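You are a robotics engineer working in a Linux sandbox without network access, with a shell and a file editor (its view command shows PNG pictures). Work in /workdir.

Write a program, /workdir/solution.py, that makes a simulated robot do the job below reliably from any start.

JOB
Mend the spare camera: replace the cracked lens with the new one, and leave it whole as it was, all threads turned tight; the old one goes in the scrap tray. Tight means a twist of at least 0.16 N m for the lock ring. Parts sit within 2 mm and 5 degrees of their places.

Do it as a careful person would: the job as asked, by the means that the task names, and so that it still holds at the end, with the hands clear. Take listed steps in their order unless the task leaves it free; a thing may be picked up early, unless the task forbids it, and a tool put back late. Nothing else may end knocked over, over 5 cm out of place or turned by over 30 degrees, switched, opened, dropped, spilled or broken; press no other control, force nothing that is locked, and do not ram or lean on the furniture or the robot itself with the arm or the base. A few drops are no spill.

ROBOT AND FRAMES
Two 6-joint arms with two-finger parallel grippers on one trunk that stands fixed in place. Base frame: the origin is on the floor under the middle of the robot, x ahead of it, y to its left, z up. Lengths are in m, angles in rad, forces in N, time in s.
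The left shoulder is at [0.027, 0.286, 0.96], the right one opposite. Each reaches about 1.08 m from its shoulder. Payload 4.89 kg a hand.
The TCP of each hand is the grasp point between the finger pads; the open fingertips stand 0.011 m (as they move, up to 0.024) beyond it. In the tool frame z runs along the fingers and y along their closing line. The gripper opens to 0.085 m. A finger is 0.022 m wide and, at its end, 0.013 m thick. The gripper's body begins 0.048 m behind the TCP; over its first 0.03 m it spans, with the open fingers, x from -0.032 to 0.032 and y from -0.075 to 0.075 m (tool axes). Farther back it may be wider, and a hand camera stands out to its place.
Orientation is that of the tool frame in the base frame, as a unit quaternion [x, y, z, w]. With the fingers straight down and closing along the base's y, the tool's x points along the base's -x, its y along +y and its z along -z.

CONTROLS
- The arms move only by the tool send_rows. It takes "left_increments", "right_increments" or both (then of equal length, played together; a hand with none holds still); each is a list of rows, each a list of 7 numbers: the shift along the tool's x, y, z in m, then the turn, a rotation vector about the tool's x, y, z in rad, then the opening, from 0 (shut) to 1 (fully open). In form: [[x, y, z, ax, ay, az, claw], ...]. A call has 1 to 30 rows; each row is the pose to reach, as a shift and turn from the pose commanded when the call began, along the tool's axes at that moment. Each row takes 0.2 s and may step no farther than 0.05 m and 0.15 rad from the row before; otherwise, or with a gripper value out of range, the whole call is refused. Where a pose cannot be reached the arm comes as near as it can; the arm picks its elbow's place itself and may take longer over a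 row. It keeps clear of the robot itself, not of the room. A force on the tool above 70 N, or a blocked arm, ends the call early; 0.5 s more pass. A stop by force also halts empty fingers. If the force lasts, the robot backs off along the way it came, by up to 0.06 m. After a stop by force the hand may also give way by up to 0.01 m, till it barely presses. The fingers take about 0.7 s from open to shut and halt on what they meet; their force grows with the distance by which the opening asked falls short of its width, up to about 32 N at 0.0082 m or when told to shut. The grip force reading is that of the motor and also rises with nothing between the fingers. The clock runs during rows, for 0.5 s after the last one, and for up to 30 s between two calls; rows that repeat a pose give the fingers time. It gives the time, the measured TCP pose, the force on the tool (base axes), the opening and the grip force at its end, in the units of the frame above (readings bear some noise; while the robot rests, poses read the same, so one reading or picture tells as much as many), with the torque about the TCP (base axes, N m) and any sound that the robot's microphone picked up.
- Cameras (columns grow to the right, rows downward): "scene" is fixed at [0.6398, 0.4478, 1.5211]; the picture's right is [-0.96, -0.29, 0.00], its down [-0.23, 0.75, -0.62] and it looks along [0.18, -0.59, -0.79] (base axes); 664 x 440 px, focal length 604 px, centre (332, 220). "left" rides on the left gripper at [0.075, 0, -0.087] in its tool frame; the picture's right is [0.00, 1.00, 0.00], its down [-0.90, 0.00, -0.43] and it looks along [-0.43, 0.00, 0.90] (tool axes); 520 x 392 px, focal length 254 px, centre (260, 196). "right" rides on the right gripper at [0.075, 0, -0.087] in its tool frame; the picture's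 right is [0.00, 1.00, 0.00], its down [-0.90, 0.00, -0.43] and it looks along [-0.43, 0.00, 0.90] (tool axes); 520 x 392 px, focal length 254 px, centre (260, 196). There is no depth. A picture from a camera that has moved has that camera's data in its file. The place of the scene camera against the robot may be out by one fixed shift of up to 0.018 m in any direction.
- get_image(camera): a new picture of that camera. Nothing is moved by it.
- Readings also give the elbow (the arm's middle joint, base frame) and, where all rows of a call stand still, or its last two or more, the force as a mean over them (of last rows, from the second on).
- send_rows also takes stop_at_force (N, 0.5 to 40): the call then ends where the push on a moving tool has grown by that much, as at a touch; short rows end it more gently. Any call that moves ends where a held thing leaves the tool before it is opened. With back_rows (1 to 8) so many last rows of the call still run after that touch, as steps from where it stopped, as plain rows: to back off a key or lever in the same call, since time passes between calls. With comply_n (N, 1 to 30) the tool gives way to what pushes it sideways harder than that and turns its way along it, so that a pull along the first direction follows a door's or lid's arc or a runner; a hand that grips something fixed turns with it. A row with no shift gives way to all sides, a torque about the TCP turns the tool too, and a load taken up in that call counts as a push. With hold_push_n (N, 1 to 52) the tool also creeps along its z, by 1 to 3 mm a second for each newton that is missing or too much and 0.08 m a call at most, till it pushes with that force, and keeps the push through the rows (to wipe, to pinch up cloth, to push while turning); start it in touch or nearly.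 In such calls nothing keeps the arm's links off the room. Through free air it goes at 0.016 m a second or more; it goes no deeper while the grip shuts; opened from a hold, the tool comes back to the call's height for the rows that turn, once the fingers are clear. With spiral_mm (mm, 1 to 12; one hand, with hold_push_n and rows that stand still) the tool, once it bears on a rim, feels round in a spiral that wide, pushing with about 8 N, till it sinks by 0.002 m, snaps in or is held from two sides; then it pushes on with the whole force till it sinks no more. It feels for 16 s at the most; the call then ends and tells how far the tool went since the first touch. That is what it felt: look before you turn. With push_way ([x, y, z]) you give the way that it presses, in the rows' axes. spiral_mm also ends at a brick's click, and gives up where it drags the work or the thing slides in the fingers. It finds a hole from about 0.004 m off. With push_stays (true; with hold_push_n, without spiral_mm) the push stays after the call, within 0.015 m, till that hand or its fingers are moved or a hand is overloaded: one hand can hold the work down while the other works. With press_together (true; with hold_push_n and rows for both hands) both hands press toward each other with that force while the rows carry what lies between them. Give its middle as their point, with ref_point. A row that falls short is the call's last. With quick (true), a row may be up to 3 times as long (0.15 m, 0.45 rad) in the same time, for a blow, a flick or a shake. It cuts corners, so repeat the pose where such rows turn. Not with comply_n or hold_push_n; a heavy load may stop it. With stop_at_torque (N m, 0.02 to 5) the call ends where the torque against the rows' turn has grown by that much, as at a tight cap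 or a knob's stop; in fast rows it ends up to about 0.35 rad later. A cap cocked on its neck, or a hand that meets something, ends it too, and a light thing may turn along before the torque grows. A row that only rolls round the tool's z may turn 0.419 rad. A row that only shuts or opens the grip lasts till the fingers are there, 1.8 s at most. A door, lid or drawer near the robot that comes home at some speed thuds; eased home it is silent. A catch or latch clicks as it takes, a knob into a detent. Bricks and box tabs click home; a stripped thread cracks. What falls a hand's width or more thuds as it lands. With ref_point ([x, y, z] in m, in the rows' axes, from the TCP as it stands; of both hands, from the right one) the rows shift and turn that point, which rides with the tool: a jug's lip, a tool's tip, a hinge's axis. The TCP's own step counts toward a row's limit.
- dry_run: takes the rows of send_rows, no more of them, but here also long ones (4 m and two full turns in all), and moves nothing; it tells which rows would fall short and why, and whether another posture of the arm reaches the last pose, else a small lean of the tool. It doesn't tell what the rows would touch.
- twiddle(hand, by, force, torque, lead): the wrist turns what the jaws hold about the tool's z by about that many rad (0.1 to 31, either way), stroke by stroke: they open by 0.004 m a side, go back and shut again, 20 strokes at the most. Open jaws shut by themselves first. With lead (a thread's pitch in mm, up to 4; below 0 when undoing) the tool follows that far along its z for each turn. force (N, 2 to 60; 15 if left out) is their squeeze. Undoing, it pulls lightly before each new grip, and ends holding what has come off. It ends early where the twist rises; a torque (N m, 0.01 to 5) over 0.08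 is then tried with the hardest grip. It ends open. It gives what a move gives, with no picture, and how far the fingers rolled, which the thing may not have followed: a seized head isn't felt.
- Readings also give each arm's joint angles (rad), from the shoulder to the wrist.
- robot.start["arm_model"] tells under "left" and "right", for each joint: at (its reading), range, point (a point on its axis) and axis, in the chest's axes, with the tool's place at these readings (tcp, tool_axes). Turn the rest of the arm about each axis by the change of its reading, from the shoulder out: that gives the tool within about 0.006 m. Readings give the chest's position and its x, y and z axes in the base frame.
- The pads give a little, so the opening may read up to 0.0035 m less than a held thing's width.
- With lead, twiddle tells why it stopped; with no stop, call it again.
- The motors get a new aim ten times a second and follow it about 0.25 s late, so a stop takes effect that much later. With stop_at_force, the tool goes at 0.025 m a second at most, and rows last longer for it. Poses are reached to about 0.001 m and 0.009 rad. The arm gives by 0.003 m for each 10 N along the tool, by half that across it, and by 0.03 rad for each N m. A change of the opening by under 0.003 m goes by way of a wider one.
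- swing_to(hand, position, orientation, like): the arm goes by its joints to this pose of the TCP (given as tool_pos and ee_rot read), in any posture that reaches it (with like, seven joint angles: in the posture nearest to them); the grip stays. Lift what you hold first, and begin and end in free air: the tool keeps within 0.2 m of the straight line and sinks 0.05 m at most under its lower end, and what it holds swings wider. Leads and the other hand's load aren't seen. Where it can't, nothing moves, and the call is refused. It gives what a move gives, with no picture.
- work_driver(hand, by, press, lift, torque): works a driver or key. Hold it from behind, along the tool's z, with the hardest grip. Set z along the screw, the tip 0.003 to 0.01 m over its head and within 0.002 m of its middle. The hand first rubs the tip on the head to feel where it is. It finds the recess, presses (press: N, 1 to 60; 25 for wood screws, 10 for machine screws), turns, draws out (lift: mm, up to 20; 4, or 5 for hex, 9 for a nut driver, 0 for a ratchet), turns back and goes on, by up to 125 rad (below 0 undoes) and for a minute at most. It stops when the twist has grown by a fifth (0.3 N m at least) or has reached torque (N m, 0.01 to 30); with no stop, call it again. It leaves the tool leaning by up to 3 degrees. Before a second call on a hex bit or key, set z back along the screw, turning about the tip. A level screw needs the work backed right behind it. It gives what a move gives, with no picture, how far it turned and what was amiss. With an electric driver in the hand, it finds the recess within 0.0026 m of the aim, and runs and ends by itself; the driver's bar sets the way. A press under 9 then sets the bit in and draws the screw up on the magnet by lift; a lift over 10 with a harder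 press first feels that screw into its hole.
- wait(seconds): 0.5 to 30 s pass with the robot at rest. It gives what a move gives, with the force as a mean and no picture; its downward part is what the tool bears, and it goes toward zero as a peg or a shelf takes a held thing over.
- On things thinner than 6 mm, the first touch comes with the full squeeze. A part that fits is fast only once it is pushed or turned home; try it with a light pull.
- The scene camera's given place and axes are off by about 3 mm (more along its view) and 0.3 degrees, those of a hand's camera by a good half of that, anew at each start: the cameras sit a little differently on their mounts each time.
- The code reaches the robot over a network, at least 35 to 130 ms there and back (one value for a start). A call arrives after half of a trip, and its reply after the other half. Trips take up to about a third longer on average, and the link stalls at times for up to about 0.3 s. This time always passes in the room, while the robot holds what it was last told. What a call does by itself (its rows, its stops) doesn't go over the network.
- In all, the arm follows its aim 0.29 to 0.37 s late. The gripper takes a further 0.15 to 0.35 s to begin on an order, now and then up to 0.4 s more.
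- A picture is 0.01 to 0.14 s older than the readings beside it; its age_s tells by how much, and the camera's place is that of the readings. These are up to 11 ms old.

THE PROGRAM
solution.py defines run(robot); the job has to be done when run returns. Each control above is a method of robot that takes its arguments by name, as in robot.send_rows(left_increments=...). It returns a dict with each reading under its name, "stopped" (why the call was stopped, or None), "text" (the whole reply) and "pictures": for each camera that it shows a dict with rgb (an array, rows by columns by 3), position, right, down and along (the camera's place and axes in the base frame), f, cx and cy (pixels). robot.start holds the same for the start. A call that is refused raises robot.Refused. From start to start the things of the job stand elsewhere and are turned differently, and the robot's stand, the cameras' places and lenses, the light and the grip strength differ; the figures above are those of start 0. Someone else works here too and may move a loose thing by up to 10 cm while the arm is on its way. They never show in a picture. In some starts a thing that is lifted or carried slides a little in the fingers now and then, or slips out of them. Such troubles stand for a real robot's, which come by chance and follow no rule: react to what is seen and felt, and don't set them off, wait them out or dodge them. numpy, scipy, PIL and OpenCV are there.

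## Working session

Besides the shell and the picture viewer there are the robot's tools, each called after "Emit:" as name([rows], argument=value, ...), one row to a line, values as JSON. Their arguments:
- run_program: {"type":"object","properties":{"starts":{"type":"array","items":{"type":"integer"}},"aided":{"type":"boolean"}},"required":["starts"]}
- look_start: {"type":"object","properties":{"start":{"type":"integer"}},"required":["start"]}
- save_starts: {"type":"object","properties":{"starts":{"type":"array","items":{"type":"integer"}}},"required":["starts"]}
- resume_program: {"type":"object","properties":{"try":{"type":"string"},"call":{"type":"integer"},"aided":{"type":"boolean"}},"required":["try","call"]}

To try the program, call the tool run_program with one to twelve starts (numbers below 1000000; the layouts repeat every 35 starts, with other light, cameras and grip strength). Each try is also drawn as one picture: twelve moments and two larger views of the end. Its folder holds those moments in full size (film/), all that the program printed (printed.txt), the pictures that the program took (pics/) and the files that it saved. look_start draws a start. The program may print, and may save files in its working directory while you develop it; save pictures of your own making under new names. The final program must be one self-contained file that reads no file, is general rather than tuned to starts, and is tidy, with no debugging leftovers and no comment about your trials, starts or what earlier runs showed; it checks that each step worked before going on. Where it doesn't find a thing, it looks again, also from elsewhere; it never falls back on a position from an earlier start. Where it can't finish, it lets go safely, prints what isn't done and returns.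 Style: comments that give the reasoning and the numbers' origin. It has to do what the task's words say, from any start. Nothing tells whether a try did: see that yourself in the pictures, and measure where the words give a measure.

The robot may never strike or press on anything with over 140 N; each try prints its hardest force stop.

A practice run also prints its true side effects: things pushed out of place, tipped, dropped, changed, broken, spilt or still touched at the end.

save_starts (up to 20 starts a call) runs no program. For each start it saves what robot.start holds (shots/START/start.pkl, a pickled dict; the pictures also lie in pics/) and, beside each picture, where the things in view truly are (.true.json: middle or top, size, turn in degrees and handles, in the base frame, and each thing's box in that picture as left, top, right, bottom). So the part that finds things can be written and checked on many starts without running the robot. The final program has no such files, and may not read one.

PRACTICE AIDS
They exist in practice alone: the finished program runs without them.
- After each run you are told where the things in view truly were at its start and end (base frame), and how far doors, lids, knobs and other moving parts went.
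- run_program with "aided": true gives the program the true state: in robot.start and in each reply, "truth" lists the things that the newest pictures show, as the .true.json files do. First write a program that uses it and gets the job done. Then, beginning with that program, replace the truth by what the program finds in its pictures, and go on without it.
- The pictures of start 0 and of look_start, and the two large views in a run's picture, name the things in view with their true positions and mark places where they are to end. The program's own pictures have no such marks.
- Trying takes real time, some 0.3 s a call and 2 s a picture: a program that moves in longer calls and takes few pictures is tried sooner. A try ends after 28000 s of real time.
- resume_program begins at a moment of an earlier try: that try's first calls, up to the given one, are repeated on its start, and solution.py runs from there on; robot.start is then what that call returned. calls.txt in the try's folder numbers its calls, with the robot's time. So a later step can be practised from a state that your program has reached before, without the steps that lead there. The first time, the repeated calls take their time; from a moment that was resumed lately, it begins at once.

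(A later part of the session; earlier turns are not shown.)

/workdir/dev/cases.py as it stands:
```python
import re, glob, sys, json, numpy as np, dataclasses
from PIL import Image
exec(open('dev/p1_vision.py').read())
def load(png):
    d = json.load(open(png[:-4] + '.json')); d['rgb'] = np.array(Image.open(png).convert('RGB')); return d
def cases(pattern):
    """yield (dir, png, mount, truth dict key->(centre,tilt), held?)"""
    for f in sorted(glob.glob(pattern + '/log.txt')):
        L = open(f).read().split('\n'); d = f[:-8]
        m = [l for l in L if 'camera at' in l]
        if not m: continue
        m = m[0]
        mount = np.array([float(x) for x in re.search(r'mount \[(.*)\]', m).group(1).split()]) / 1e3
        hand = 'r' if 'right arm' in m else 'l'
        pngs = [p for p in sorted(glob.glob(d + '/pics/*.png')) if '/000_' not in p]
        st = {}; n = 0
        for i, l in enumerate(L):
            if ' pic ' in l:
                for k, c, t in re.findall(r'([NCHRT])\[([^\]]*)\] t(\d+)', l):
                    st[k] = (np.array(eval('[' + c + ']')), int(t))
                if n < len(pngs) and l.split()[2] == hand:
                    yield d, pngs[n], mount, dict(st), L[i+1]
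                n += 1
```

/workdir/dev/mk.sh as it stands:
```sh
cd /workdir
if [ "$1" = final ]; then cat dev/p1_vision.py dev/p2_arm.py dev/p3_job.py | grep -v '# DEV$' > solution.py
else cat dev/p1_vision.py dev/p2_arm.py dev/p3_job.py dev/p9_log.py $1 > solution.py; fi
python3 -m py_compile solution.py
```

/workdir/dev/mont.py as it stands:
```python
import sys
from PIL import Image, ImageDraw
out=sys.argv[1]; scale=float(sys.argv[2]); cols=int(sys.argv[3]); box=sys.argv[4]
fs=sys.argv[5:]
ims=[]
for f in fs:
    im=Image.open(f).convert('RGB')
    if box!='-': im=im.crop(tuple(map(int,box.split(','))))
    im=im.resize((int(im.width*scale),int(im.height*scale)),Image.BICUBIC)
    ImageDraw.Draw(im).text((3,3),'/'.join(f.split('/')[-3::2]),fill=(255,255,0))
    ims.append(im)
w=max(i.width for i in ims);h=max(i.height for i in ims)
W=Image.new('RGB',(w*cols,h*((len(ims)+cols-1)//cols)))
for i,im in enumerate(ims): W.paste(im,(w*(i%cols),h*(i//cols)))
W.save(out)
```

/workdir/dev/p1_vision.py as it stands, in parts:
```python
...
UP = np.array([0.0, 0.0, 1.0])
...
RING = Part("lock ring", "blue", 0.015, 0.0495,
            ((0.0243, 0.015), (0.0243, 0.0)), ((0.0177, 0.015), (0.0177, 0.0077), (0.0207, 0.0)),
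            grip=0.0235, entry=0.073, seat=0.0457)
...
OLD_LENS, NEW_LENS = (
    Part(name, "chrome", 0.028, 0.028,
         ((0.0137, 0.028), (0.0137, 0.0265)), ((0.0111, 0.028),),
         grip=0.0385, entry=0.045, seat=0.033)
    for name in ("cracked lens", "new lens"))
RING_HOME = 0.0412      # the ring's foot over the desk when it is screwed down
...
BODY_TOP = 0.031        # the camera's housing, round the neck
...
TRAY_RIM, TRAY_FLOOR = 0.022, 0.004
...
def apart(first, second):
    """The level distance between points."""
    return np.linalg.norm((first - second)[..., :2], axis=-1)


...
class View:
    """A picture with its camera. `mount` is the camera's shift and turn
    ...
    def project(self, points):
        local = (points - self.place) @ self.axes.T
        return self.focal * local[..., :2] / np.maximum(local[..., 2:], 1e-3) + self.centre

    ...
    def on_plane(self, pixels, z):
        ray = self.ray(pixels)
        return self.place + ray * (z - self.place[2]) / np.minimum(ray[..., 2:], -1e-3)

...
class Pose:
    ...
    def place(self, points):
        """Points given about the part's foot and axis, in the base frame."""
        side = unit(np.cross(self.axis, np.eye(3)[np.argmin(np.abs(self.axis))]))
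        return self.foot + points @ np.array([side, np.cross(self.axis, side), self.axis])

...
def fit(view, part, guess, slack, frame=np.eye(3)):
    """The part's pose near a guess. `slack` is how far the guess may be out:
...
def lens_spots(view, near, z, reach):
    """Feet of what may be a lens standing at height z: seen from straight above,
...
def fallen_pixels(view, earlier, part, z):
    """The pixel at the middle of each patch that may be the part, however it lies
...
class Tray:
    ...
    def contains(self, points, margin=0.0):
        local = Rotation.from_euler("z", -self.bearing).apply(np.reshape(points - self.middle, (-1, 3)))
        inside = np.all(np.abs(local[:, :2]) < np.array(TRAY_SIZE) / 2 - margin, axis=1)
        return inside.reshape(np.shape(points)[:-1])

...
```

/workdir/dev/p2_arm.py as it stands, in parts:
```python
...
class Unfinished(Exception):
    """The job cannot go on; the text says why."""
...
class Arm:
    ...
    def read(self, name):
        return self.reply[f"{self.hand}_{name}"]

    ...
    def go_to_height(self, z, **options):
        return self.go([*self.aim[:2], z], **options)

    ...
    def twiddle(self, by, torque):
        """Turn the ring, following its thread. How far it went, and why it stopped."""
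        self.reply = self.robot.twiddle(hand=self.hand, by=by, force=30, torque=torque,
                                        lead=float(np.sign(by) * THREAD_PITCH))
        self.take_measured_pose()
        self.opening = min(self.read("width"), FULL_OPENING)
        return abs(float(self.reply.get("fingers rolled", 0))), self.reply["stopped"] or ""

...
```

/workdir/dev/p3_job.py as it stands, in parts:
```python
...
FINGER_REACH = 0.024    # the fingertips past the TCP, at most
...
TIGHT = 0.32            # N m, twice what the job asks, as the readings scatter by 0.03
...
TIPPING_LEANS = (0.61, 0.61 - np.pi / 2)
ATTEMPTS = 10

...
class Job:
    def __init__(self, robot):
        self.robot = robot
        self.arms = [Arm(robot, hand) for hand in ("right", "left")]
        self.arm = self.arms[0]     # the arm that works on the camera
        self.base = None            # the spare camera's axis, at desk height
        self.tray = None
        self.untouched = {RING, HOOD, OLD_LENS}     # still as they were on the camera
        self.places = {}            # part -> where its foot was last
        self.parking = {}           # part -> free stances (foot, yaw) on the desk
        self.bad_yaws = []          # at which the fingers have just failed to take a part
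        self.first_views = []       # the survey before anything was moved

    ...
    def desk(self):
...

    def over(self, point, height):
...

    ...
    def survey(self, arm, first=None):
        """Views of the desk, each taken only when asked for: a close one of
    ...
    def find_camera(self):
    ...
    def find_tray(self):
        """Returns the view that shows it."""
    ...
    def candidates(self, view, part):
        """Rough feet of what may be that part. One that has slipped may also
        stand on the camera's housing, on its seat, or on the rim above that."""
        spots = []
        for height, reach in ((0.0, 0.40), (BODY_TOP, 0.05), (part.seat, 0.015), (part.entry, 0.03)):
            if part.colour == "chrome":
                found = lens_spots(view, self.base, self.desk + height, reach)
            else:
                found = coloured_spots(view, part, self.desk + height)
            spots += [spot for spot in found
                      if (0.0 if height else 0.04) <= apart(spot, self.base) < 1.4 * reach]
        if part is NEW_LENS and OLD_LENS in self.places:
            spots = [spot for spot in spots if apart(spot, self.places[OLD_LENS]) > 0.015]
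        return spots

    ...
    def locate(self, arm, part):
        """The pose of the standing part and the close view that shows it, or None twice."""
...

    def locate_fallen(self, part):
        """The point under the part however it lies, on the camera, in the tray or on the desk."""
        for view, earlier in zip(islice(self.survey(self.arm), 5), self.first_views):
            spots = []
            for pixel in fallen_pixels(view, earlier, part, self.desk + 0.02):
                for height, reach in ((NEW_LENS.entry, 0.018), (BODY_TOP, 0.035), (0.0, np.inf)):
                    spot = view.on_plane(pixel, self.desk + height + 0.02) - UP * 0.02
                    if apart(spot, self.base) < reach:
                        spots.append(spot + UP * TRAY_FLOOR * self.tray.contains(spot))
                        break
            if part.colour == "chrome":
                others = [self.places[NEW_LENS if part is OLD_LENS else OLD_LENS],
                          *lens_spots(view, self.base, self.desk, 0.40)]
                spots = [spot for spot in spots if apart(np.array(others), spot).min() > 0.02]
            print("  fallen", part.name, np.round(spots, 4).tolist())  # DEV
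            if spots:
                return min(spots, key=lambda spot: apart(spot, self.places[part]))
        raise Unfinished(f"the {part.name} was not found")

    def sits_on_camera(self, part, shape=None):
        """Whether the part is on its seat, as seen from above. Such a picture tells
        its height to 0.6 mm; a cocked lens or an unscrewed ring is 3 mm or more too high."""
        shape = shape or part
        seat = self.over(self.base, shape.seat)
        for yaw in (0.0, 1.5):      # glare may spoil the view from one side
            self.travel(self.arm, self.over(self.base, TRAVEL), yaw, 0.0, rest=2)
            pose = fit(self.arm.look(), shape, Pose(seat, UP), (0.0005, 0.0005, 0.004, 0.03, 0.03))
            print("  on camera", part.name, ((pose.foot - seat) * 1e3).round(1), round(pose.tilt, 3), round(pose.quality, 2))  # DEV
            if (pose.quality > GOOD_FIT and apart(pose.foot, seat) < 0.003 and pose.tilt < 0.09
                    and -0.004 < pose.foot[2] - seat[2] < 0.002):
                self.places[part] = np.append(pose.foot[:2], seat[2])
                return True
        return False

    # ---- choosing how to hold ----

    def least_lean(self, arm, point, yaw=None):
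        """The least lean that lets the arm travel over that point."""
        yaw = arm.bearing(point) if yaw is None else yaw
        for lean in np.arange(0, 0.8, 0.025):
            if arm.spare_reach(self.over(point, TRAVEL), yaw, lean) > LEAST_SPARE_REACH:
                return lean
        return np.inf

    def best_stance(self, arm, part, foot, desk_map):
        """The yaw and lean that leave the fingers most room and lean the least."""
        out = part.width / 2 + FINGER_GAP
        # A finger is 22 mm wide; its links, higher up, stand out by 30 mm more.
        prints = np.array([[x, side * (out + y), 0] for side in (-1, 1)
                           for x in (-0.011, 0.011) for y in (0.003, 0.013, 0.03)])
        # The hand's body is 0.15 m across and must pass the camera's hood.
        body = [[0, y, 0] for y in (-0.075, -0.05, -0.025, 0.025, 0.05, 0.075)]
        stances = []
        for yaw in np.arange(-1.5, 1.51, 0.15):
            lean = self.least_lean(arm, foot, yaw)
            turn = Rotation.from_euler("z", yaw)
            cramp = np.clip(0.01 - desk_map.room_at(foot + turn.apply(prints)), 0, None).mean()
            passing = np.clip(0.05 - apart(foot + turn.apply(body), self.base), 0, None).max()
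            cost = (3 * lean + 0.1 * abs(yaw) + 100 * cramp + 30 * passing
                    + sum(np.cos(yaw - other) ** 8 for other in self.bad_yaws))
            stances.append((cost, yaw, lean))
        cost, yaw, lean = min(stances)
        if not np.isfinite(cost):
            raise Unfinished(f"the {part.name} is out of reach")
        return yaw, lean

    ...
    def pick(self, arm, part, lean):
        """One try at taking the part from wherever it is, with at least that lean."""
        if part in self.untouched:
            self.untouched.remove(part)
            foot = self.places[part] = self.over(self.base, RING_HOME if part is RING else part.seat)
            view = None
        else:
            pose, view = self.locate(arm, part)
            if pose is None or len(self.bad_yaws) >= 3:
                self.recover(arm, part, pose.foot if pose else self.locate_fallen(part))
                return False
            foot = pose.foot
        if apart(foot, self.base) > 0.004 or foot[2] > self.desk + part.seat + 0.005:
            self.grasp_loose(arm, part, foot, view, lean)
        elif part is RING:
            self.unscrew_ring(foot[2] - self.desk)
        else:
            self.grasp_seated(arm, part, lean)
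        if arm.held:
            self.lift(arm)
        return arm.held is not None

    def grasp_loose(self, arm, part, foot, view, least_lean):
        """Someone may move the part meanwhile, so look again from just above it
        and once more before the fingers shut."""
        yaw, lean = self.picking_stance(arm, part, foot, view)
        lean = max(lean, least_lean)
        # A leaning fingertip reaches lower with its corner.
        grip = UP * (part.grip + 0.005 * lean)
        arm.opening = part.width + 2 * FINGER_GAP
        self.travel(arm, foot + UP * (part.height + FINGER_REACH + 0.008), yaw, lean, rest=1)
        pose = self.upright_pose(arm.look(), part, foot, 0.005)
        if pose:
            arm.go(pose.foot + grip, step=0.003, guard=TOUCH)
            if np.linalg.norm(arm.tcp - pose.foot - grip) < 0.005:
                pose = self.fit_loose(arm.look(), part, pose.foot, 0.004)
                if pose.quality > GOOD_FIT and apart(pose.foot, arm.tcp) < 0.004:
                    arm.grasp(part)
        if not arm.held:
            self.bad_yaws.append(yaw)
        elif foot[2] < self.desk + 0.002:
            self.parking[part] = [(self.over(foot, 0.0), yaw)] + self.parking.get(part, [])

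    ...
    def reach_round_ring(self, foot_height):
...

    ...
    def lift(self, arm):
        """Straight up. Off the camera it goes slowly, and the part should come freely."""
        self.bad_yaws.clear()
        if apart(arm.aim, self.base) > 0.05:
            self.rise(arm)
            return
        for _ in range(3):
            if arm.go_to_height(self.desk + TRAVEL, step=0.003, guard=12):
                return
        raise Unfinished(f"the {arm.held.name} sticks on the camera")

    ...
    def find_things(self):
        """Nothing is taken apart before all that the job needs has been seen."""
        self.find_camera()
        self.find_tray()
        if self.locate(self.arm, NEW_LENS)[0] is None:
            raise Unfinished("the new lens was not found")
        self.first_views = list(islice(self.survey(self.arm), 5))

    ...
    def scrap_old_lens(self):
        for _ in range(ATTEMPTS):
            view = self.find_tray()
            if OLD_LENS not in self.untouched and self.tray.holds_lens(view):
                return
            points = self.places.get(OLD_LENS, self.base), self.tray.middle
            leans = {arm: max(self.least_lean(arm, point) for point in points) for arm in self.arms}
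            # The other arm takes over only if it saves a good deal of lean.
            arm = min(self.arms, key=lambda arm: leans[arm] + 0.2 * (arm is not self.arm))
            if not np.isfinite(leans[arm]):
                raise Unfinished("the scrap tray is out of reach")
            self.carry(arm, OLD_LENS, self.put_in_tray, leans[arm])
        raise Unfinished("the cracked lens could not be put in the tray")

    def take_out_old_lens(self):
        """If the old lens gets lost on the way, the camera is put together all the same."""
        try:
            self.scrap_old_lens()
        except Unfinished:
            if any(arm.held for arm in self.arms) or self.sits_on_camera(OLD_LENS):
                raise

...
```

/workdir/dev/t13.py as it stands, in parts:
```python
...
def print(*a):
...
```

```bash
cd /workdir && cat > dev/f58.py <<'E'
exec(open('dev/cases.py').read())
cs = list(cases('runs/024_start58'))
for i,(d,p,m,st,nx) in enumerate(cs):
    if i<16 or 'fallen' in nx: print(i,p.split('/')[-1],nx[:60])
E
python3 dev/f58.py | head -40
```

```text
0 004_right.png #4 se r t8 913.9,-138.5,910.9 F-1,-0,-1 w85.0  
1 006_right.png #6 se r t10 843.7,-149.3,877.4 F0,0,0 w85.0  
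2 008_right.png #8 se r t14 878.9,-143.1,861.5 F-0,1,-1 w85.0  
3 011_right.png #10 se r t18 879.0,-142.9,861.3 F0,0,1 w85.0  
4 013_right.png #12 se r t22 879.2,-142.9,861.2 F-0,0,0 w85.0  
5 016_right.png   camera at [ 0.88   -0.1401  0.7497], right arm, fit 0.84, 
6 018_right.png #16 se r t28 893.9,-138.0,958.7 F-0,0,-0 w85.0  
7 021_right.png #18 se r t30 965.2,-221.2,910.6 F-0,1,1 w85.0  
8 023_right.png   poses new lens [([0.9582, -0.2216, 0.7497], 0.94)]
9 025_right.png #22 se r t34 789.6,-179.1,958.8 F-0,0,0 w85.0  
10 028_right.png #24 se r t36 941.8,-310.8,959.6 F1,-0,0 w85.0  
11 030_right.png #26 se r t39 824.7,31.9,961.1 F-0,0,0 w85.0  
12 033_right.png #28 se r t41 947.0,-113.7,958.0 F0,-0,0 w85.0  
13 035_right.png Done: find the camera, the tray and the new lens
14 037_right.png #32 se r t44 791.3,-179.3,958.4 F-0,1,1 w85.0  
15 040_right.png #34 se r t46 879.1,-140.4,860.0 F-0,0,-1 w64.6  
44 140_right.png   fallen cracked lens []
45 142_right.png   fallen cracked lens []
46 144_right.png   fallen cracked lens []
47 146_right.png   fallen cracked lens [[0.8807, -0.106, 0.7807]]
64 201_right.png   fallen cracked lens [[0.9324, -0.0292, 0.7497]]
78 242_right.png   fallen cracked lens []
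79 245_right.png   fallen cracked lens []
80 247_right.png   fallen cracked lens []
81 249_right.png   fallen cracked lens [[0.881, -0.1062, 0.7807]]
95 286_right.png   fallen cracked lens []
96 289_right.png   fallen cracked lens []
97 291_right.png   fallen cracked lens []
98 293_right.png   fallen cracked lens [[0.8807, -0.1055, 0.7807]]
112 330_right.png   fallen cracked lens []
113 332_right.png   fallen cracked lens []
114 335_right.png   fallen cracked lens []
115 337_right.png   fallen cracked lens [[0.8781, -0.1054, 0.7807]]
129 375_right.png   fallen cracked lens []
130 377_right.png   fallen cracked lens []
131 379_right.png   fallen cracked lens []
132 381_right.png   fallen cracked lens [[0.881, -0.1064, 0.7807]]
146 420_right.png   fallen cracked lens []
147 422_right.png   fallen cracked lens []
148 424_right.png   fallen cracked lens []
```

```bash
cd /workdir && cat > dev/f58.py <<'E'
exec(open('dev/cases.py').read())
cs = list(cases('runs/024_start58'))
for i,(d,p,m,st,nx) in enumerate(cs):
    if 20<i<48 or 62<i<84: print(i,p.split('/')[-1],nx[:70])
E
python3 dev/f58.py; R=runs/024_start58/pics; python3 dev/mont.py dev/m.png 1 3 - $R/018_right.png $R/025_right.png $R/030_right.png $R/242_right.png $R/245_right.png $R/249_right.png
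```

```text
21 079_right.png Done: take off the hood
22 082_right.png #68 se r t211 880.4,-140.0,859.6 F1,-1,0 w46.0  
23 093_scene.png #80 se r t235 904.2,-135.9,911.0 F-0,-0,-0 w85.2  
24 094_right.png #82 se r t238 967.1,-219.2,912.1 F0,0,1 w85.2  
25 097_right.png   poses cracked lens [([0.9583, -0.2216, 0.7497], 0.98)]
26 099_right.png #86 se r t242 967.3,-218.8,911.3 F0,0,1 w85.2  
27 101_right.png   poses cracked lens [([0.9586, -0.2217, 0.7497], 0.94)]
28 104_right.png #90 se r t248 940.8,-309.7,959.1 F-1,-1,1 w85.2  
29 106_right.png #92 se r t250 965.2,-220.4,911.7 F-0,-0,0 w85.2  
30 108_right.png   poses cracked lens [([0.9581, -0.2218, 0.7497], 0.97)]
31 110_right.png   poses cracked lens []
32 112_right.png   poses cracked lens []
33 114_right.png   poses cracked lens []
34 117_right.png #102 se r t260 905.5,-136.7,941.9 F1,-0,1 w85.2  
35 119_right.png   poses cracked lens []
36 121_right.png   poses cracked lens []
37 123_right.png   poses cracked lens []
38 125_right.png #110 se r t268 959.4,-221.3,910.9 F0,0,0 w85.2  
39 127_right.png   poses cracked lens [([0.9584, -0.2219, 0.7497], 0.98)]
40 132_right.png   poses cracked lens [([0.9586, -0.2217, 0.7497], 0.95)]
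41 134_scene.png   poses cracked lens []
42 136_right.png   poses cracked lens []
43 138_right.png   poses cracked lens []
44 140_right.png   fallen cracked lens []
45 142_right.png   fallen cracked lens []
46 144_right.png   fallen cracked lens []
47 146_right.png   fallen cracked lens [[0.8807, -0.106, 0.7807]]
63 199_right.png   poses cracked lens [([0.9584, -0.222, 0.7497], 0.97)]
64 201_right.png   fallen cracked lens [[0.9324, -0.0292, 0.7497]]
65 203_right.png #185 se r t382 932.8,-28.8,860.2 F-0,0,1 w57.9  
66 205_scene.png #199 se r t414 896.1,32.3,911.1 F0,0,1 w85.2  
67 207_right.png #201 se r t416 893.8,-138.3,959.5 F-0,-0,0 w85.2  
68 209_right.png #203 se r t418 966.6,-220.0,911.3 F-0,0,0 w85.2  
69 211_right.png   poses cracked lens [([0.9584, -0.2219, 0.7497], 0.95)]
70 224_scene.png #207 se r t424 941.0,-311.0,959.8 F-1,0,0 w85.2  
71 225_right.png #209 se r t426 965.3,-220.7,912.5 F1,1,0 w85.2  
72 228_right.png   poses cracked lens [([0.9582, -0.2217, 0.7497], 0.98)]
73 230_right.png #213 se r t432 959.5,-217.6,912.3 F-0,-0,-0 w85.2  
74 232_right.png   poses cracked lens [([0.9584, -0.2217, 0.7497], 0.97)]
75 234_right.png #217 se r t436 959.2,-221.5,911.9 F0,1,1 w85.2  
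76 236_right.png   poses cracked lens [([0.9586, -0.2217, 0.7497], 0.97)]
77 240_right.png   poses cracked lens [([0.9585, -0.2215, 0.7497], 0.93)]
78 242_right.png   fallen cracked lens []
79 245_right.png   fallen cracked lens []
80 247_right.png   fallen cracked lens []
81 249_right.png   fallen cracked lens [[0.881, -0.1062, 0.7807]]
82 251_scene.png #233 se r t461 880.7,-106.6,860.2 F0,1,0 w58.2  
83 253_right.png #241 se r t475 896.8,31.7,911.6 F1,0,1 w85.3  
```

View /workdir/dev/m.png

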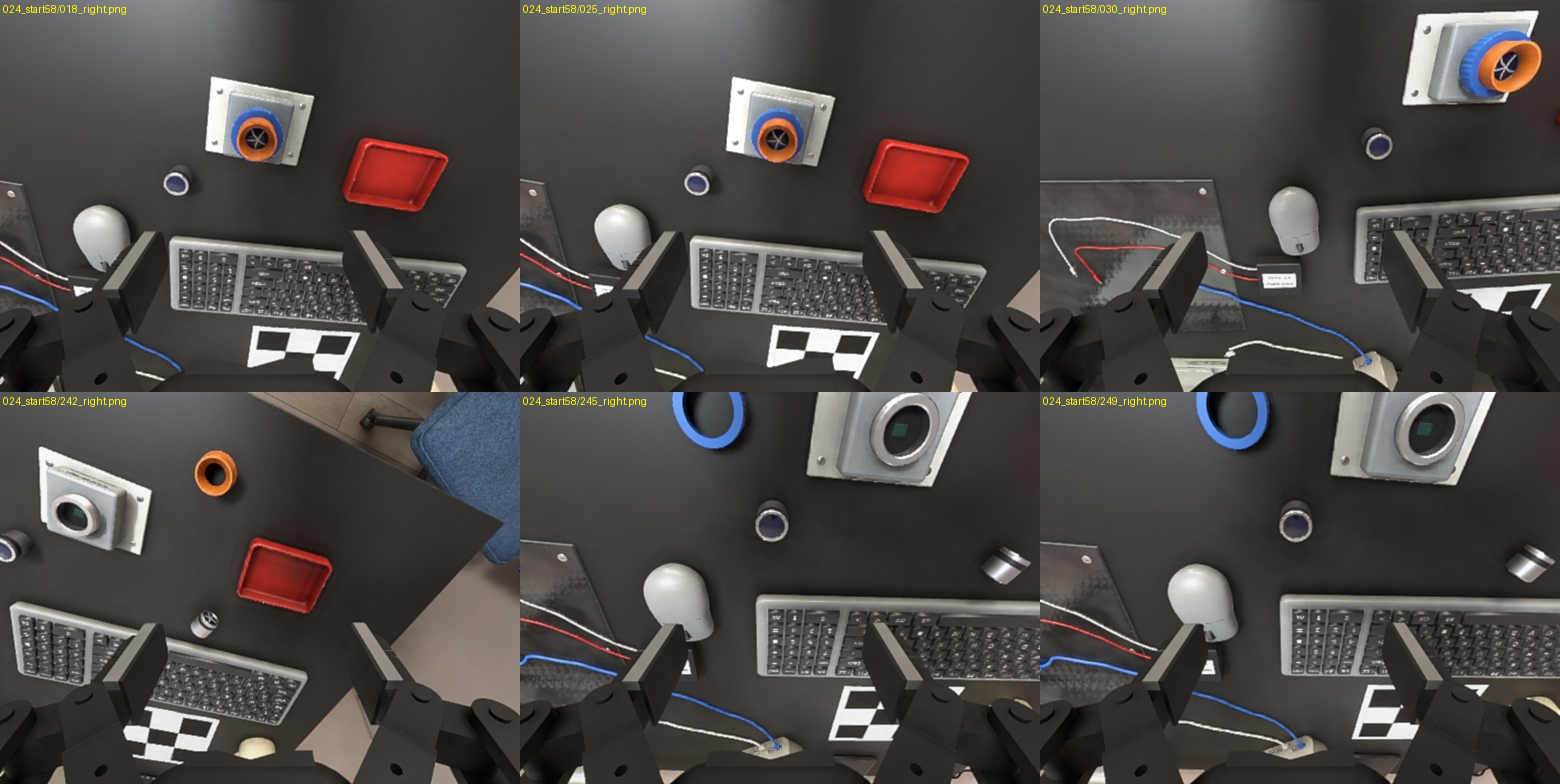

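```bash
cd /workdir && cat > dev/f58.py <<'E'
exec(open('dev/cases.py').read())
L=open('runs/024_start58/log.txt').read()
mount=np.array([float(x) for x in re.search(r'mount \[(.*)\]', L).group(1).split()]) / 1e3
base=np.array([0.88,-0.1401,0.7497])
for p in sorted(glob.glob('runs/024_start58/pics/*right.png')):
    n=int(p.split('/')[-1][:3])
    if 94<=n<=165:
        v=View(load(p),mount,228)
        s=[x for x in lens_spots(v,base,base[2]+0.033,0.015) if apart(x,base)<0.021]
        s2=[x for x in lens_spots(v,base,base[2]+0.031,0.05) if apart(x,base)<0.07]
        f=fit(v,NEW_LENS,Pose(base+UP*0.033,UP),(0.0005,0.0005,0.004,0.03,0.03))
        print(n,v.place.round(3),v.project(base+UP*.061).round(),np.round(s,4).tolist(),np.round(s2,4).tolist(),round(f.quality,2))
E
python3 dev/f58.py;  R=runs/024_start58/pics; python3 dev/mont.py dev/m.png 3 3 180,50,340,200 $R/099_right.png $R/101_right.png $R/104_right.png $R/114_right.png $R/117_right.png $R/119_right.png
```

```text
94 [ 0.789 -0.155  0.926] [255. 192.] [[0.879, -0.1401, 0.7827]] [[0.881, -0.1401, 0.7807]] 0.9
97 [ 0.806 -0.006  0.974] [-26.  20.] [] [] 0.0
99 [ 0.828 -0.148  0.994] [256. 141.] [] [] 0.85
101 [ 0.882 -0.224  0.987] [400.  36.] [] [] 0.75
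104 [ 0.818 -0.15   1.042] [256. 137.] [] [] 0.93
106 [ 0.883 -0.224  0.987] [401.  36.] [] [] 0.74
108 [ 0.717 -0.178  1.044] [293. 239.] [] [] 0.95
110 [ 0.86  -0.306  1.038] [464.  69.] [[0.879, -0.1421, 0.7827]] [[0.879, -0.1401, 0.7807]] 0.77
112 [ 0.88  -0.225  0.987] [402.  39.] [] [] 0.73
114 [ 0.827 -0.148  1.026] [256. 133.] [] [] 0.96
117 [ 0.827 -0.15   1.027] [258. 133.] [] [] 0.95
119 [ 0.826 -0.157  1.039] [266. 132.] [] [] 0.97
121 [0.749 0.003 1.04 ] [ 56. 129.] [[0.88, -0.1391, 0.7827]] [[0.881, -0.1401, 0.7807]] 0.82
123 [ 0.83  -0.15   1.025] [257. 130.] [] [] 0.96
125 [ 0.829 -0.148  1.026] [256. 130.] [] [] 0.92
127 [ 0.822 -0.141  1.039] [247. 133.] [] [] 0.96
129 [ 0.856 -0.131  1.024] [239.  27.] [] [] 0.92
132 [ 0.871 -0.227  0.982] [406.  42.] [] [] 0.72
136 [ 0.874 -0.233  0.983] [418.  35.] [] [] 0.67
138 [ 0.83  -0.153  1.024] [263. 130.] [] [] 0.9
140 [ 0.831 -0.153  1.026] [263. 129.] [] [] 0.93
142 [ 0.825 -0.154  1.035] [264. 119.] [] [] 0.97
144 [ 0.817 -0.15   1.041] [257. 138.] [] [] 0.95
146 [ 0.718 -0.178  1.044] [292. 239.] [] [] 0.94
149 [ 0.861 -0.307  1.04 ] [464.  68.] [[0.879, -0.1421, 0.7827]] [[0.879, -0.1411, 0.7807]] 0.79
151 [0.749 0.002 1.038] [ 58. 129.] [[0.88, -0.1391, 0.7827]] [[0.882, -0.1401, 0.7807]] 0.88
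153 [ 0.817 -0.119  1.021] [216. 123.] [] [] 0.98
162 [ 0.807 -0.005  0.974] [-27.  18.] [] [] 0.0
164 [ 0.827 -0.149  0.993] [257. 142.] [[0.88, -0.1401, 0.7827]] [[0.88, -0.1401, 0.7807]] 0.91
```

View /workdir/dev/m.png

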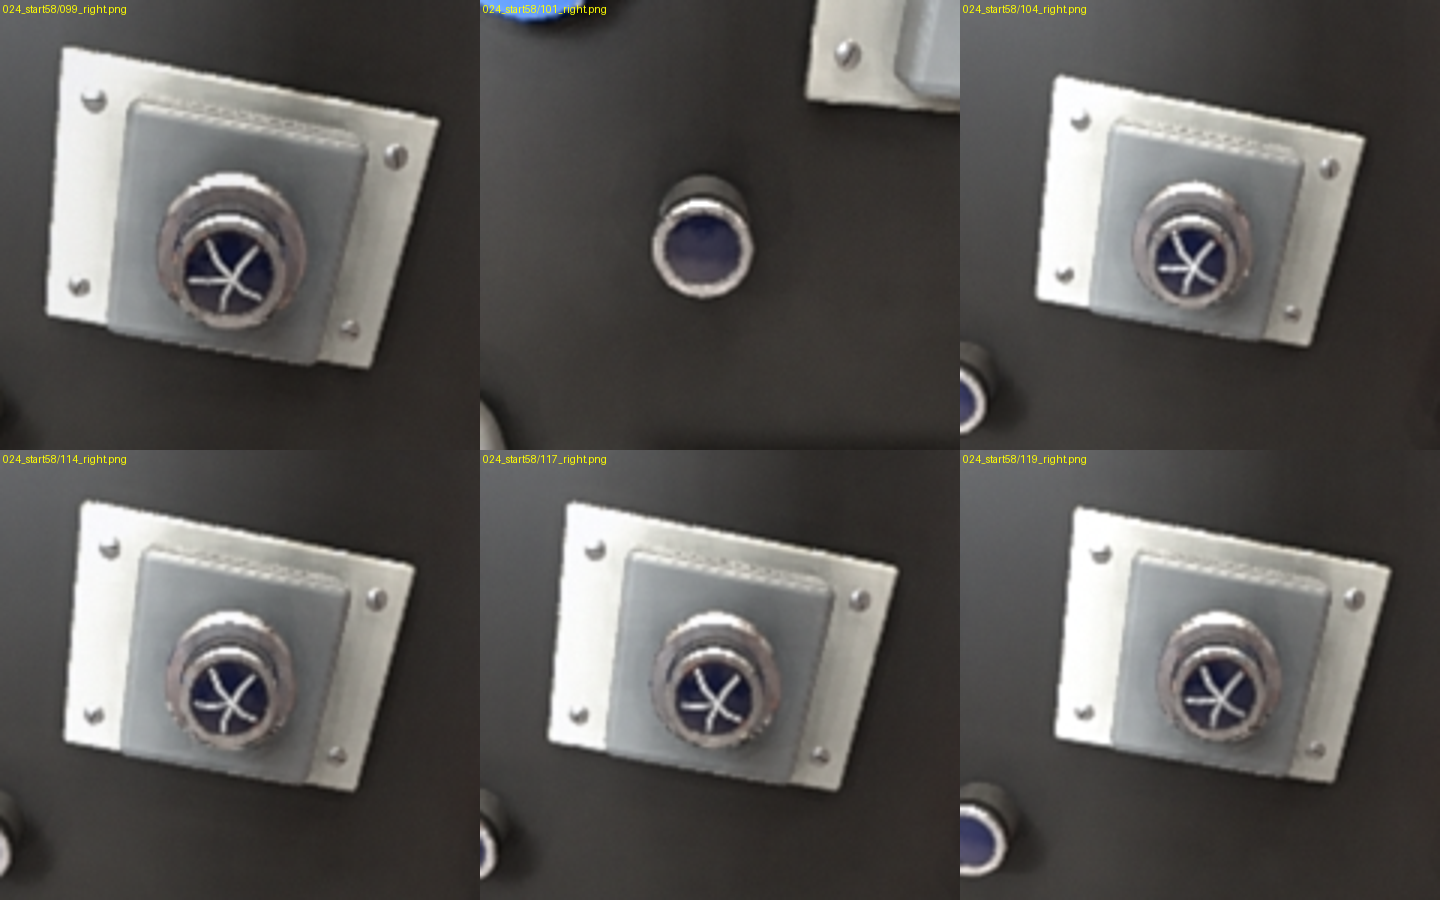

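```bash
cd /workdir && python3 - <<'E'
p='dev/p3_job.py'; s=open(p).read()
def rep(a,b,n=1):
    global s
    assert s.count(a)==n,(a,s.count(a))
    s=s.replace(a,b)
rep("ATTEMPTS = 10","ATTEMPTS = 15")
rep("""        self.bad_yaws = []          # at which the fingers have just failed to take a part
""","""        self.misses = []            # (place, yaw) of the failed grasps since the last good one
""")
old=s[s.index("    def locate_fallen(self, part):"):s.index("    def sits_on_camera(")]
new='''    def fallen_spots(self, view, earlier, part):
        """Points under what may be the part, on the neck, the housing, the tray or the desk."""
        spots = []
        for pixel in fallen_pixels(view, earlier, part, self.desk + 0.02):
            for height, reach in ((NEW_LENS.entry, 0.018), (BODY_TOP, 0.035), (0.0, np.inf)):
                spot = view.on_plane(pixel, self.desk + height + 0.02) - UP * 0.02
                if apart(spot, self.base) < reach:
                    spots.append(spot + UP * TRAY_FLOOR * self.tray.contains(spot))
                    break
        if part.colour != "chrome":
            return spots
        standing = np.array([self.places[NEW_LENS if part is OLD_LENS else OLD_LENS],
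                             *lens_spots(view, self.base, self.desk, 0.40)])
        return [spot for spot in spots if apart(standing, spot).min() > 0.02]

    def locate_fallen(self, part):
        """The point under the part however it lies. A shadow that has gone can pass
        for a lens, so each view is a vote for a spot and each failed grasp one against."""
        spots = np.array([spot for earlier, view in zip(self.first_views, self.survey(self.arm))
                          for spot in self.fallen_spots(view, earlier, part)])
        print("  fallen", part.name, np.round(spots, 4).tolist())  # DEV
        if not len(spots):
            raise Unfinished(f"the {part.name} was not found")
        groups = [spots[np.linalg.norm(spots - spot, axis=1) < 0.015] for spot in spots]
        best = max(groups, key=lambda group: len(group) - len(self.failed_yaws(group[0]))
                   - apart(group[0], self.places[part]))
        return np.median(best, axis=0)

'''
rep(old,new)
rep('''    # ---- choosing how to hold ----
''','''    def fell_back(self, part):
        """Whether a lens has slipped back into the neck, where its rim does not stand out."""
        near = [lens for lens in (OLD_LENS, NEW_LENS) if apart(self.places[lens], self.base) < 0.05]
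        return near == [part] and self.sits_on_camera(part)

    # ---- choosing how to hold ----

    def failed_yaws(self, place):
        return [yaw for spot, yaw in self.misses if apart(spot, place) < 0.02]
''')
rep("for other in self.bad_yaws))","for other in self.failed_yaws(foot)))")
rep('''        if part in self.untouched:
            self.untouched.remove(part)
            foot = self.places[part] = self.over(self.base, RING_HOME if part is RING else part.seat)
            view = None
        else:
            pose, view = self.locate(arm, part)
            if pose is None or len(self.bad_yaws) >= 3:
''','''        if part in self.untouched or self.fell_back(part):
            self.untouched.discard(part)
            foot, view = self.places[part], None
        else:
            pose, view = self.locate(arm, part)
            if pose is None or len(self.failed_yaws(pose.foot)) >= 3:
''')
rep('''            self.bad_yaws.append(yaw)
        elif foot''','''            self.misses.append((foot, yaw))
        elif foot''')
rep("self.bad_yaws.clear()","self.misses.clear()")
rep("self.bad_yaws.append(yaw)","self.misses.append((middle, yaw))")
rep('''        self.find_camera()
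        self.find_tray()
''','''        self.find_camera()
        for part in self.untouched:
            self.places[part] = self.over(self.base, RING_HOME if part is RING else part.seat)
        self.find_tray()
''')
rep("points = self.places.get(OLD_LENS, self.base), self.tray.middle","points = self.places[OLD_LENS], self.tray.middle")
rep("        if part is NEW_LENS and OLD_LENS in self.places:\n","        if part is NEW_LENS:\n")
rep("            except Unfinished:\n                arm.go_to_height(self.desk + FINGER_REACH","            except (Unfinished, self.robot.Refused):\n                arm.go_to_height(self.desk + FINGER_REACH")
open(p,'w').write(s)
E
grep -n "bad_yaws" dev/p3_job.py; sed -n '/def candidates/,/return spots/p' dev/p3_job.py; cat runs/02*_start*/log.txt | grep -io "sound[^|]*" | sort | uniq -c | sort -rn | head
```

```text
    def candidates(self, view, part):
        """Rough feet of what may be that part. One that has slipped may also
        stand on the camera's housing, on its seat, or on the rim above that."""
        spots = []
        for height, reach in ((0.0, 0.40), (BODY_TOP, 0.05), (part.seat, 0.015), (part.entry, 0.03)):
            if part.colour == "chrome":
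                found = lens_spots(view, self.base, self.desk + height, reach)
            else:
                found = coloured_spots(view, part, self.desk + height)
            spots += [spot for spot in found
                      if (0.0 if height else 0.04) <= apart(spot, self.base) < 1.4 * reach]
        if part is NEW_LENS:
            spots = [spot for spot in spots if apart(spot, self.places[OLD_LENS]) > 0.015]
        return spots
```

```bash
cd /workdir && cat runs/02*_start*/log.txt | grep -v "cracked lens" | grep -io "[^|]*\(thud\|click\|crack\|heard\|microph\)[^|]*" | sed 's/#.*w[0-9.]* //' | sort | uniq -c | sort -rn | head; cat > dev/t14.py <<'E'

# after the job: does the ring hold an undoing twist of 0.16 N m?
_leave = Job.leave
def _leave2(self):
    arm = self.arm
    if self.reach_round_ring(RING_HOME):
        for tq in (0.16, 0.22):
            print('HOLD', tq, arm.twiddle(-1.0, tq), arm.read('moment'))
        print('AGAIN', arm.twiddle(6, TIGHT), arm.read('moment'))
    _leave(self)
Job.leave = _leave2
E
cat dev/t13.py dev/t14.py > dev/t15.py; bash dev/mk.sh dev/t15.py
```

```text
(no output)
```

Emit:
run_program(starts=[58,63,65,66,67,68,69,70], aided=true)

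```text
start 58: the program ran to its end; ended at 1287 s after 359 calls; force stops 0; side effects: none; picture: runs/025_start58/film.png
truly, at the start (base frame, m): new lens middle [0.959, -0.222, 0.764], turned 37.0 degrees; lens hood middle [0.88, -0.14, 0.809], turned -90.0 degrees; lock ring middle [0.88, -0.14, 0.799], turned -90.0 degrees; cracked lens middle [0.88, -0.14, 0.797], turned -90.0 degrees; scrap tray top [0.91, 0.03, 0.754], turned -90.0 degrees
truly, at the end (base frame, m): new lens middle [0.88, -0.14, 0.797], turned 117.0 degrees; lens hood middle [0.88, -0.14, 0.809], turned -84.0 degrees; lock ring middle [0.88, -0.14, 0.802], turned -63.0 degrees; cracked lens middle [0.911, 0.03, 0.768], turned -76.0 degrees; scrap tray top [0.91, 0.03, 0.754], turned -90.0 degrees
DROP new lens from [9.0, -10.0, 110.0] to ([9.0, -9.0, 59.0], 0)
DROP new lens from [-3.0, 0.0, 84.0] to ([-0.0, 0.0, 47.0], 0)
DROP lock ring from [-0.0, -0.0, 75.0] to ([-0.0, 0.0, 53.0], 0)
Stopped: the lock ring does not go on. Not done: put the lock ring back; tighten the lock ring; see that the cracked lens is in the tray
HOLD 0.16 (0.087, 'the twist at the wrist rose to the torque asked for') [0.0, -0.03, 0.0]
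HOLD 0.22 (0.087, 'the twist at the wrist rose to the torque asked for') [0.02, 0.02, 0.02]
AGAIN (6.004, '') [0.01, 0.01, 0.02]

start 63: the program ran to its end; ended at 824 s after 343 calls; force stops 0; side effects: none; picture: runs/025_start63/film.png
truly, at the start (base frame, m): new lens middle [0.833, -0.173, 0.764], turned 149.0 degrees; lens hood middle [0.78, 0.01, 0.809], turned -90.0 degrees; lock ring middle [0.78, 0.01, 0.799], turned -90.0 degrees; cracked lens middle [0.78, 0.01, 0.797], turned -90.0 degrees; scrap tray top [0.81, 0.18, 0.754], turned -90.0 degrees; scrap tray middle [0.81, 0.18, 0.761], turned -90.0 degrees
truly, at the end (base frame, m): new lens middle [0.78, 0.01, 0.797], turned 149.0 degrees; lens hood middle [0.78, 0.01, 0.809], turned -90.0 degrees; lock ring middle [0.78, 0.01, 0.799], turned 71.0 degrees; cracked lens middle [0.813, 0.197, 0.768], turned -97.0 degrees; scrap tray top [0.811, 0.197, 0.754], turned -93.0 degrees
DROP lock ring from [-4.0, -21.0, 110.0] to ([-22.0, -102.0, 7.0], 180)
DROP lock ring from [-67.0, -210.0, 17.0] to ([-67.0, -210.0, 7.0], 0)
DROP cracked lens from [5.0, 29.0, 110.0] to ([-29.0, 89.0, 14.0], 89)
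HOLD 0.16 (0.0, 'the twist at the wrist rose to the torque asked for') [0.02, 0.01, -0.01]
HOLD 0.22 (0.0, 'the twist at the wrist rose to the torque asked for') [-0.02, 0.0, 0.03]
AGAIN (0.279, 'the twist at the wrist rose to the torque asked for') [-0.01, 0.01, 0.03]

start 65: the program ran to its end; ended at 816 s after 338 calls; force stops 0; side effects: none; picture: runs/025_start65/film.png
truly, at the start (base frame, m): new lens middle [0.808, -0.08, 0.764], turned 176.0 degrees; lens hood middle [0.88, 0.06, 0.809], turned -90.0 degrees; lock ring middle [0.88, 0.06, 0.799], turned -90.0 degrees; cracked lens middle [0.88, 0.06, 0.797], turned -90.0 degrees; scrap tray top [0.91, 0.23, 0.754], turned -90.0 degrees
truly, at the end (base frame, m): new lens middle [0.88, 0.06, 0.797], turned 153.0 degrees; lens hood middle [0.88, 0.06, 0.809], turned -116.0 degrees; lock ring middle [0.88, 0.06, 0.799], turned -145.0 degrees; cracked lens middle [0.91, 0.23, 0.768], turned -90.0 degrees; scrap tray top [0.91, 0.23, 0.754], turned -90.0 degrees
DROP new lens from [-0.0, 0.0, 108.0] to ([3.0, -2.0, 55.0], 122)
DROP new lens from [-13.0, 36.0, 110.0] to ([-63.0, 89.0, 14.0], 89)
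DROP new lens from [-63.0, 91.0, 110.0] to ([-37.0, 51.0, 19.0], 91)
HOLD 0.16 (0.0, 'the twist at the wrist rose to the torque asked for') [0.01, 0.01, 0.03]
HOLD 0.22 (0.0, 'the twist at the wrist rose to the torque asked for') [0.03, -0.02, -0.02]
AGAIN (0.0, 'the twist at the wrist rose to the torque asked for') [-0.01, 0.0, 0.03]

start 66: the program ran to its end; ended at 1284 s after 713 calls; force stops 0; side effects: none; picture: runs/025_start66/film.png
truly, at the start (base frame, m): new lens middle [0.925, -0.277, 0.764], turned -91.0 degrees; lens hood middle [0.88, -0.14, 0.809], turned -90.0 degrees; lock ring middle [0.88, -0.14, 0.799], turned -90.0 degrees; cracked lens middle [0.88, -0.14, 0.797], turned -90.0 degrees; scrap tray top [0.91, 0.03, 0.754], turned -90.0 degrees
truly, at the end (base frame, m): new lens middle [0.88, -0.14, 0.797], turned -98.0 degrees; lens hood middle [0.88, -0.14, 0.809], turned -89.0 degrees; lock ring middle [0.88, -0.14, 0.799], turned -78.0 degrees; cracked lens middle [0.906, 0.051, 0.768], turned -45.0 degrees; scrap tray top [0.907, 0.051, 0.754], turned -88.0 degrees
DROP lens hood from [-84.0, 114.0, 87.0] to ([-84.0, 113.0, 15.0], 0)
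DROP cracked lens from [6.0, 32.0, 110.0] to ([49.0, 108.0, 15.0], 89)
DROP cracked lens from [49.0, 117.0, 110.0] to ([23.0, 108.0, 15.0], 91)
HOLD 0.16 (0.0, 'the twist at the wrist rose to the torque asked for') [-0.04, -0.04, 0.02]
HOLD 0.22 (0.995, '') [-0.01, -0.02, 0.01]
AGAIN (1.152, 'the twist at the wrist rose to the torque asked for') [0.03, 0.02, 0.03]

start 67: the program ran to its end; ended at 903 s after 383 calls; force stops 0; side effects: none; picture: runs/025_start67/film.png
truly, at the start (base frame, m): new lens middle [0.915, -0.255, 0.764], turned 73.0 degrees; lens hood middle [0.83, -0.09, 0.809], turned -90.0 degrees; lock ring middle [0.83, -0.09, 0.799], turned -90.0 degrees; cracked lens middle [0.83, -0.09, 0.797], turned -90.0 degrees; scrap tray top [0.86, 0.08, 0.754], turned -90.0 degrees
truly, at the end (base frame, m): new lens middle [0.83, -0.09, 0.797], turned 83.0 degrees; lens hood middle [0.83, -0.09, 0.809], turned -74.0 degrees; lock ring middle [0.83, -0.09, 0.799], turned -97.0 degrees; cracked lens middle [0.859, 0.082, 0.768], turned -79.0 degrees; scrap tray top [0.86, 0.08, 0.754], turned -90.0 degrees
DROP new lens from [12.0, -22.0, 110.0] to ([66.0, -148.0, 15.0], 91)
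DROP new lens from [-31.0, -119.0, 110.0] to ([-150.0, -97.0, 15.0], 90)
DROP new lens from [-9.0, -25.0, 110.0] to ([-63.0, -157.0, 15.0], 90)
HOLD 0.16 (0.0, 'the twist at the wrist rose to the torque asked for') [0.01, -0.04, 0.01]
HOLD 0.22 (0.995, '') [-0.01, -0.03, 0.02]
AGAIN (1.431, 'the twist at the wrist rose to the torque asked for') [-0.04, 0.03, 0.01]

start 68: the program ran to its end; ended at 449 s after 211 calls; force stops 0; side effects: none; picture: runs/025_start68/film.png
truly, at the start (base frame, m): new lens middle [0.775, -0.166, 0.764], turned -45.0 degrees; lens hood middle [0.83, -0.04, 0.809], turned -90.0 degrees; lock ring middle [0.83, -0.04, 0.799], turned -90.0 degrees; cracked lens middle [0.83, -0.04, 0.797], turned -90.0 degrees; scrap tray top [0.86, 0.13, 0.754], turned -90.0 degrees; scrap tray middle [0.86, 0.13, 0.761], turned -90.0 degrees
truly, at the end (base frame, m): new lens middle [0.775, -0.166, 0.764], turned -45.0 degrees; lens hood middle [0.831, -0.041, 0.809], turned -90.0 degrees; lock ring middle [0.832, -0.217, 0.757], turned 9.0 degrees; cracked lens middle [0.83, -0.04, 0.797], turned -90.0 degrees; scrap tray top [0.86, 0.13, 0.754], turned -90.0 degrees
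DROP lock ring from [9.0, -25.0, 110.0] to ([10.0, -236.0, 7.0], 180)
DROP lock ring from [-85.0, -194.0, 35.0] to ([-86.0, -211.0, 25.0], 90)
DROP lock ring from [26.0, -177.0, 110.0] to ([2.0, -177.0, 7.0], 180)
Stopped: there is no free place on the desk for the lock ring. Not done: take off the lock ring; take off the hood; take out the cracked lens; put in the new lens; put the hood back; put the lock ring back; tighten the lock ring; see that the cracked lens is in the tray

start 69: the program ran to its end; ended at 261 s after 90 calls; force stops 0; side effects: none; picture: runs/025_start69/film.png
truly, at the start (base frame, m): new lens middle [0.87, -0.053, 0.764], turned -99.0 degrees; lens hood middle [0.78, 0.01, 0.809], turned -90.0 degrees; lock ring middle [0.78, 0.01, 0.799], turned -90.0 degrees; cracked lens middle [0.78, 0.01, 0.797], turned -90.0 degrees; scrap tray top [0.81, 0.18, 0.754], turned -90.0 degrees; scrap tray middle [0.81, 0.18, 0.761], turned -90.0 degrees
truly, at the end (base frame, m): new lens middle [0.87, -0.053, 0.764], turned -99.0 degrees; lens hood middle [0.78, 0.01, 0.809], turned 42.0 degrees; lock ring middle [0.949, -0.636, 0.761], turned -2.0 degrees; cracked lens middle [0.78, 0.01, 0.797], turned -88.0 degrees; scrap tray top [0.81, 0.18, 0.754], turned -90.0 degrees
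DROP lock ring from [-1.0, -32.0, 110.0] to ([169.0, -646.0, 11.0], 180)
Stopped: the lock ring was not found. Not done: take off the lock ring; take off the hood; take out the cracked lens; put in the new lens; put the hood back; put the lock ring back; tighten the lock ring; see that the cracked lens is in the tray
HOLD 0.16 (0.995, '') [-0.03, -0.01, 0.02]
HOLD 0.22 (0.995, '') [0.04, -0.01, 0.01]
AGAIN (6.004, '') [0.04, 0.01, 0.01]

start 70: the program ran to its end; ended at 654 s after 295 calls; force stops 0; side effects: none; picture: runs/025_start70/film.png
truly, at the start (base frame, m): new lens middle [0.852, -0.151, 0.764], turned 141.0 degrees; lens hood middle [0.88, -0.04, 0.809], turned -90.0 degrees; lock ring middle [0.88, -0.04, 0.799], turned -90.0 degrees; cracked lens middle [0.88, -0.04, 0.797], turned -90.0 degrees; scrap tray top [0.91, 0.13, 0.754], turned -90.0 degrees
truly, at the end (base frame, m): new lens middle [0.88, -0.04, 0.797], turned 134.0 degrees; lens hood middle [0.88, -0.041, 0.809], turned 110.0 degrees; lock ring middle [0.88, -0.04, 0.799], turned -93.0 degrees; cracked lens middle [0.907, 0.133, 0.768], turned -69.0 degrees; scrap tray top [0.91, 0.13, 0.754], turned -90.0 degrees
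DROP lens hood from [-46.0, 0.0, 110.0] to ([-100.0, 10.0, 14.0], 180)
DROP lens hood from [-94.0, -12.0, 110.0] to ([-90.0, -22.0, 14.0], 180)
DROP lens hood from [-87.0, -20.0, 110.0] to ([-82.0, -86.0, 14.0], 0)
HOLD 0.16 (0.227, 'the twist at the wrist rose to the torque asked for') [0.0, 0.0, 0.0]
HOLD 0.22 (0.0, 'the twist at the wrist rose to the torque asked for') [-0.02, 0.0, 0.0]
AGAIN (0.384, 'the twist at the wrist rose to the torque asked for') [0.01, 0.0, 0.01]
```

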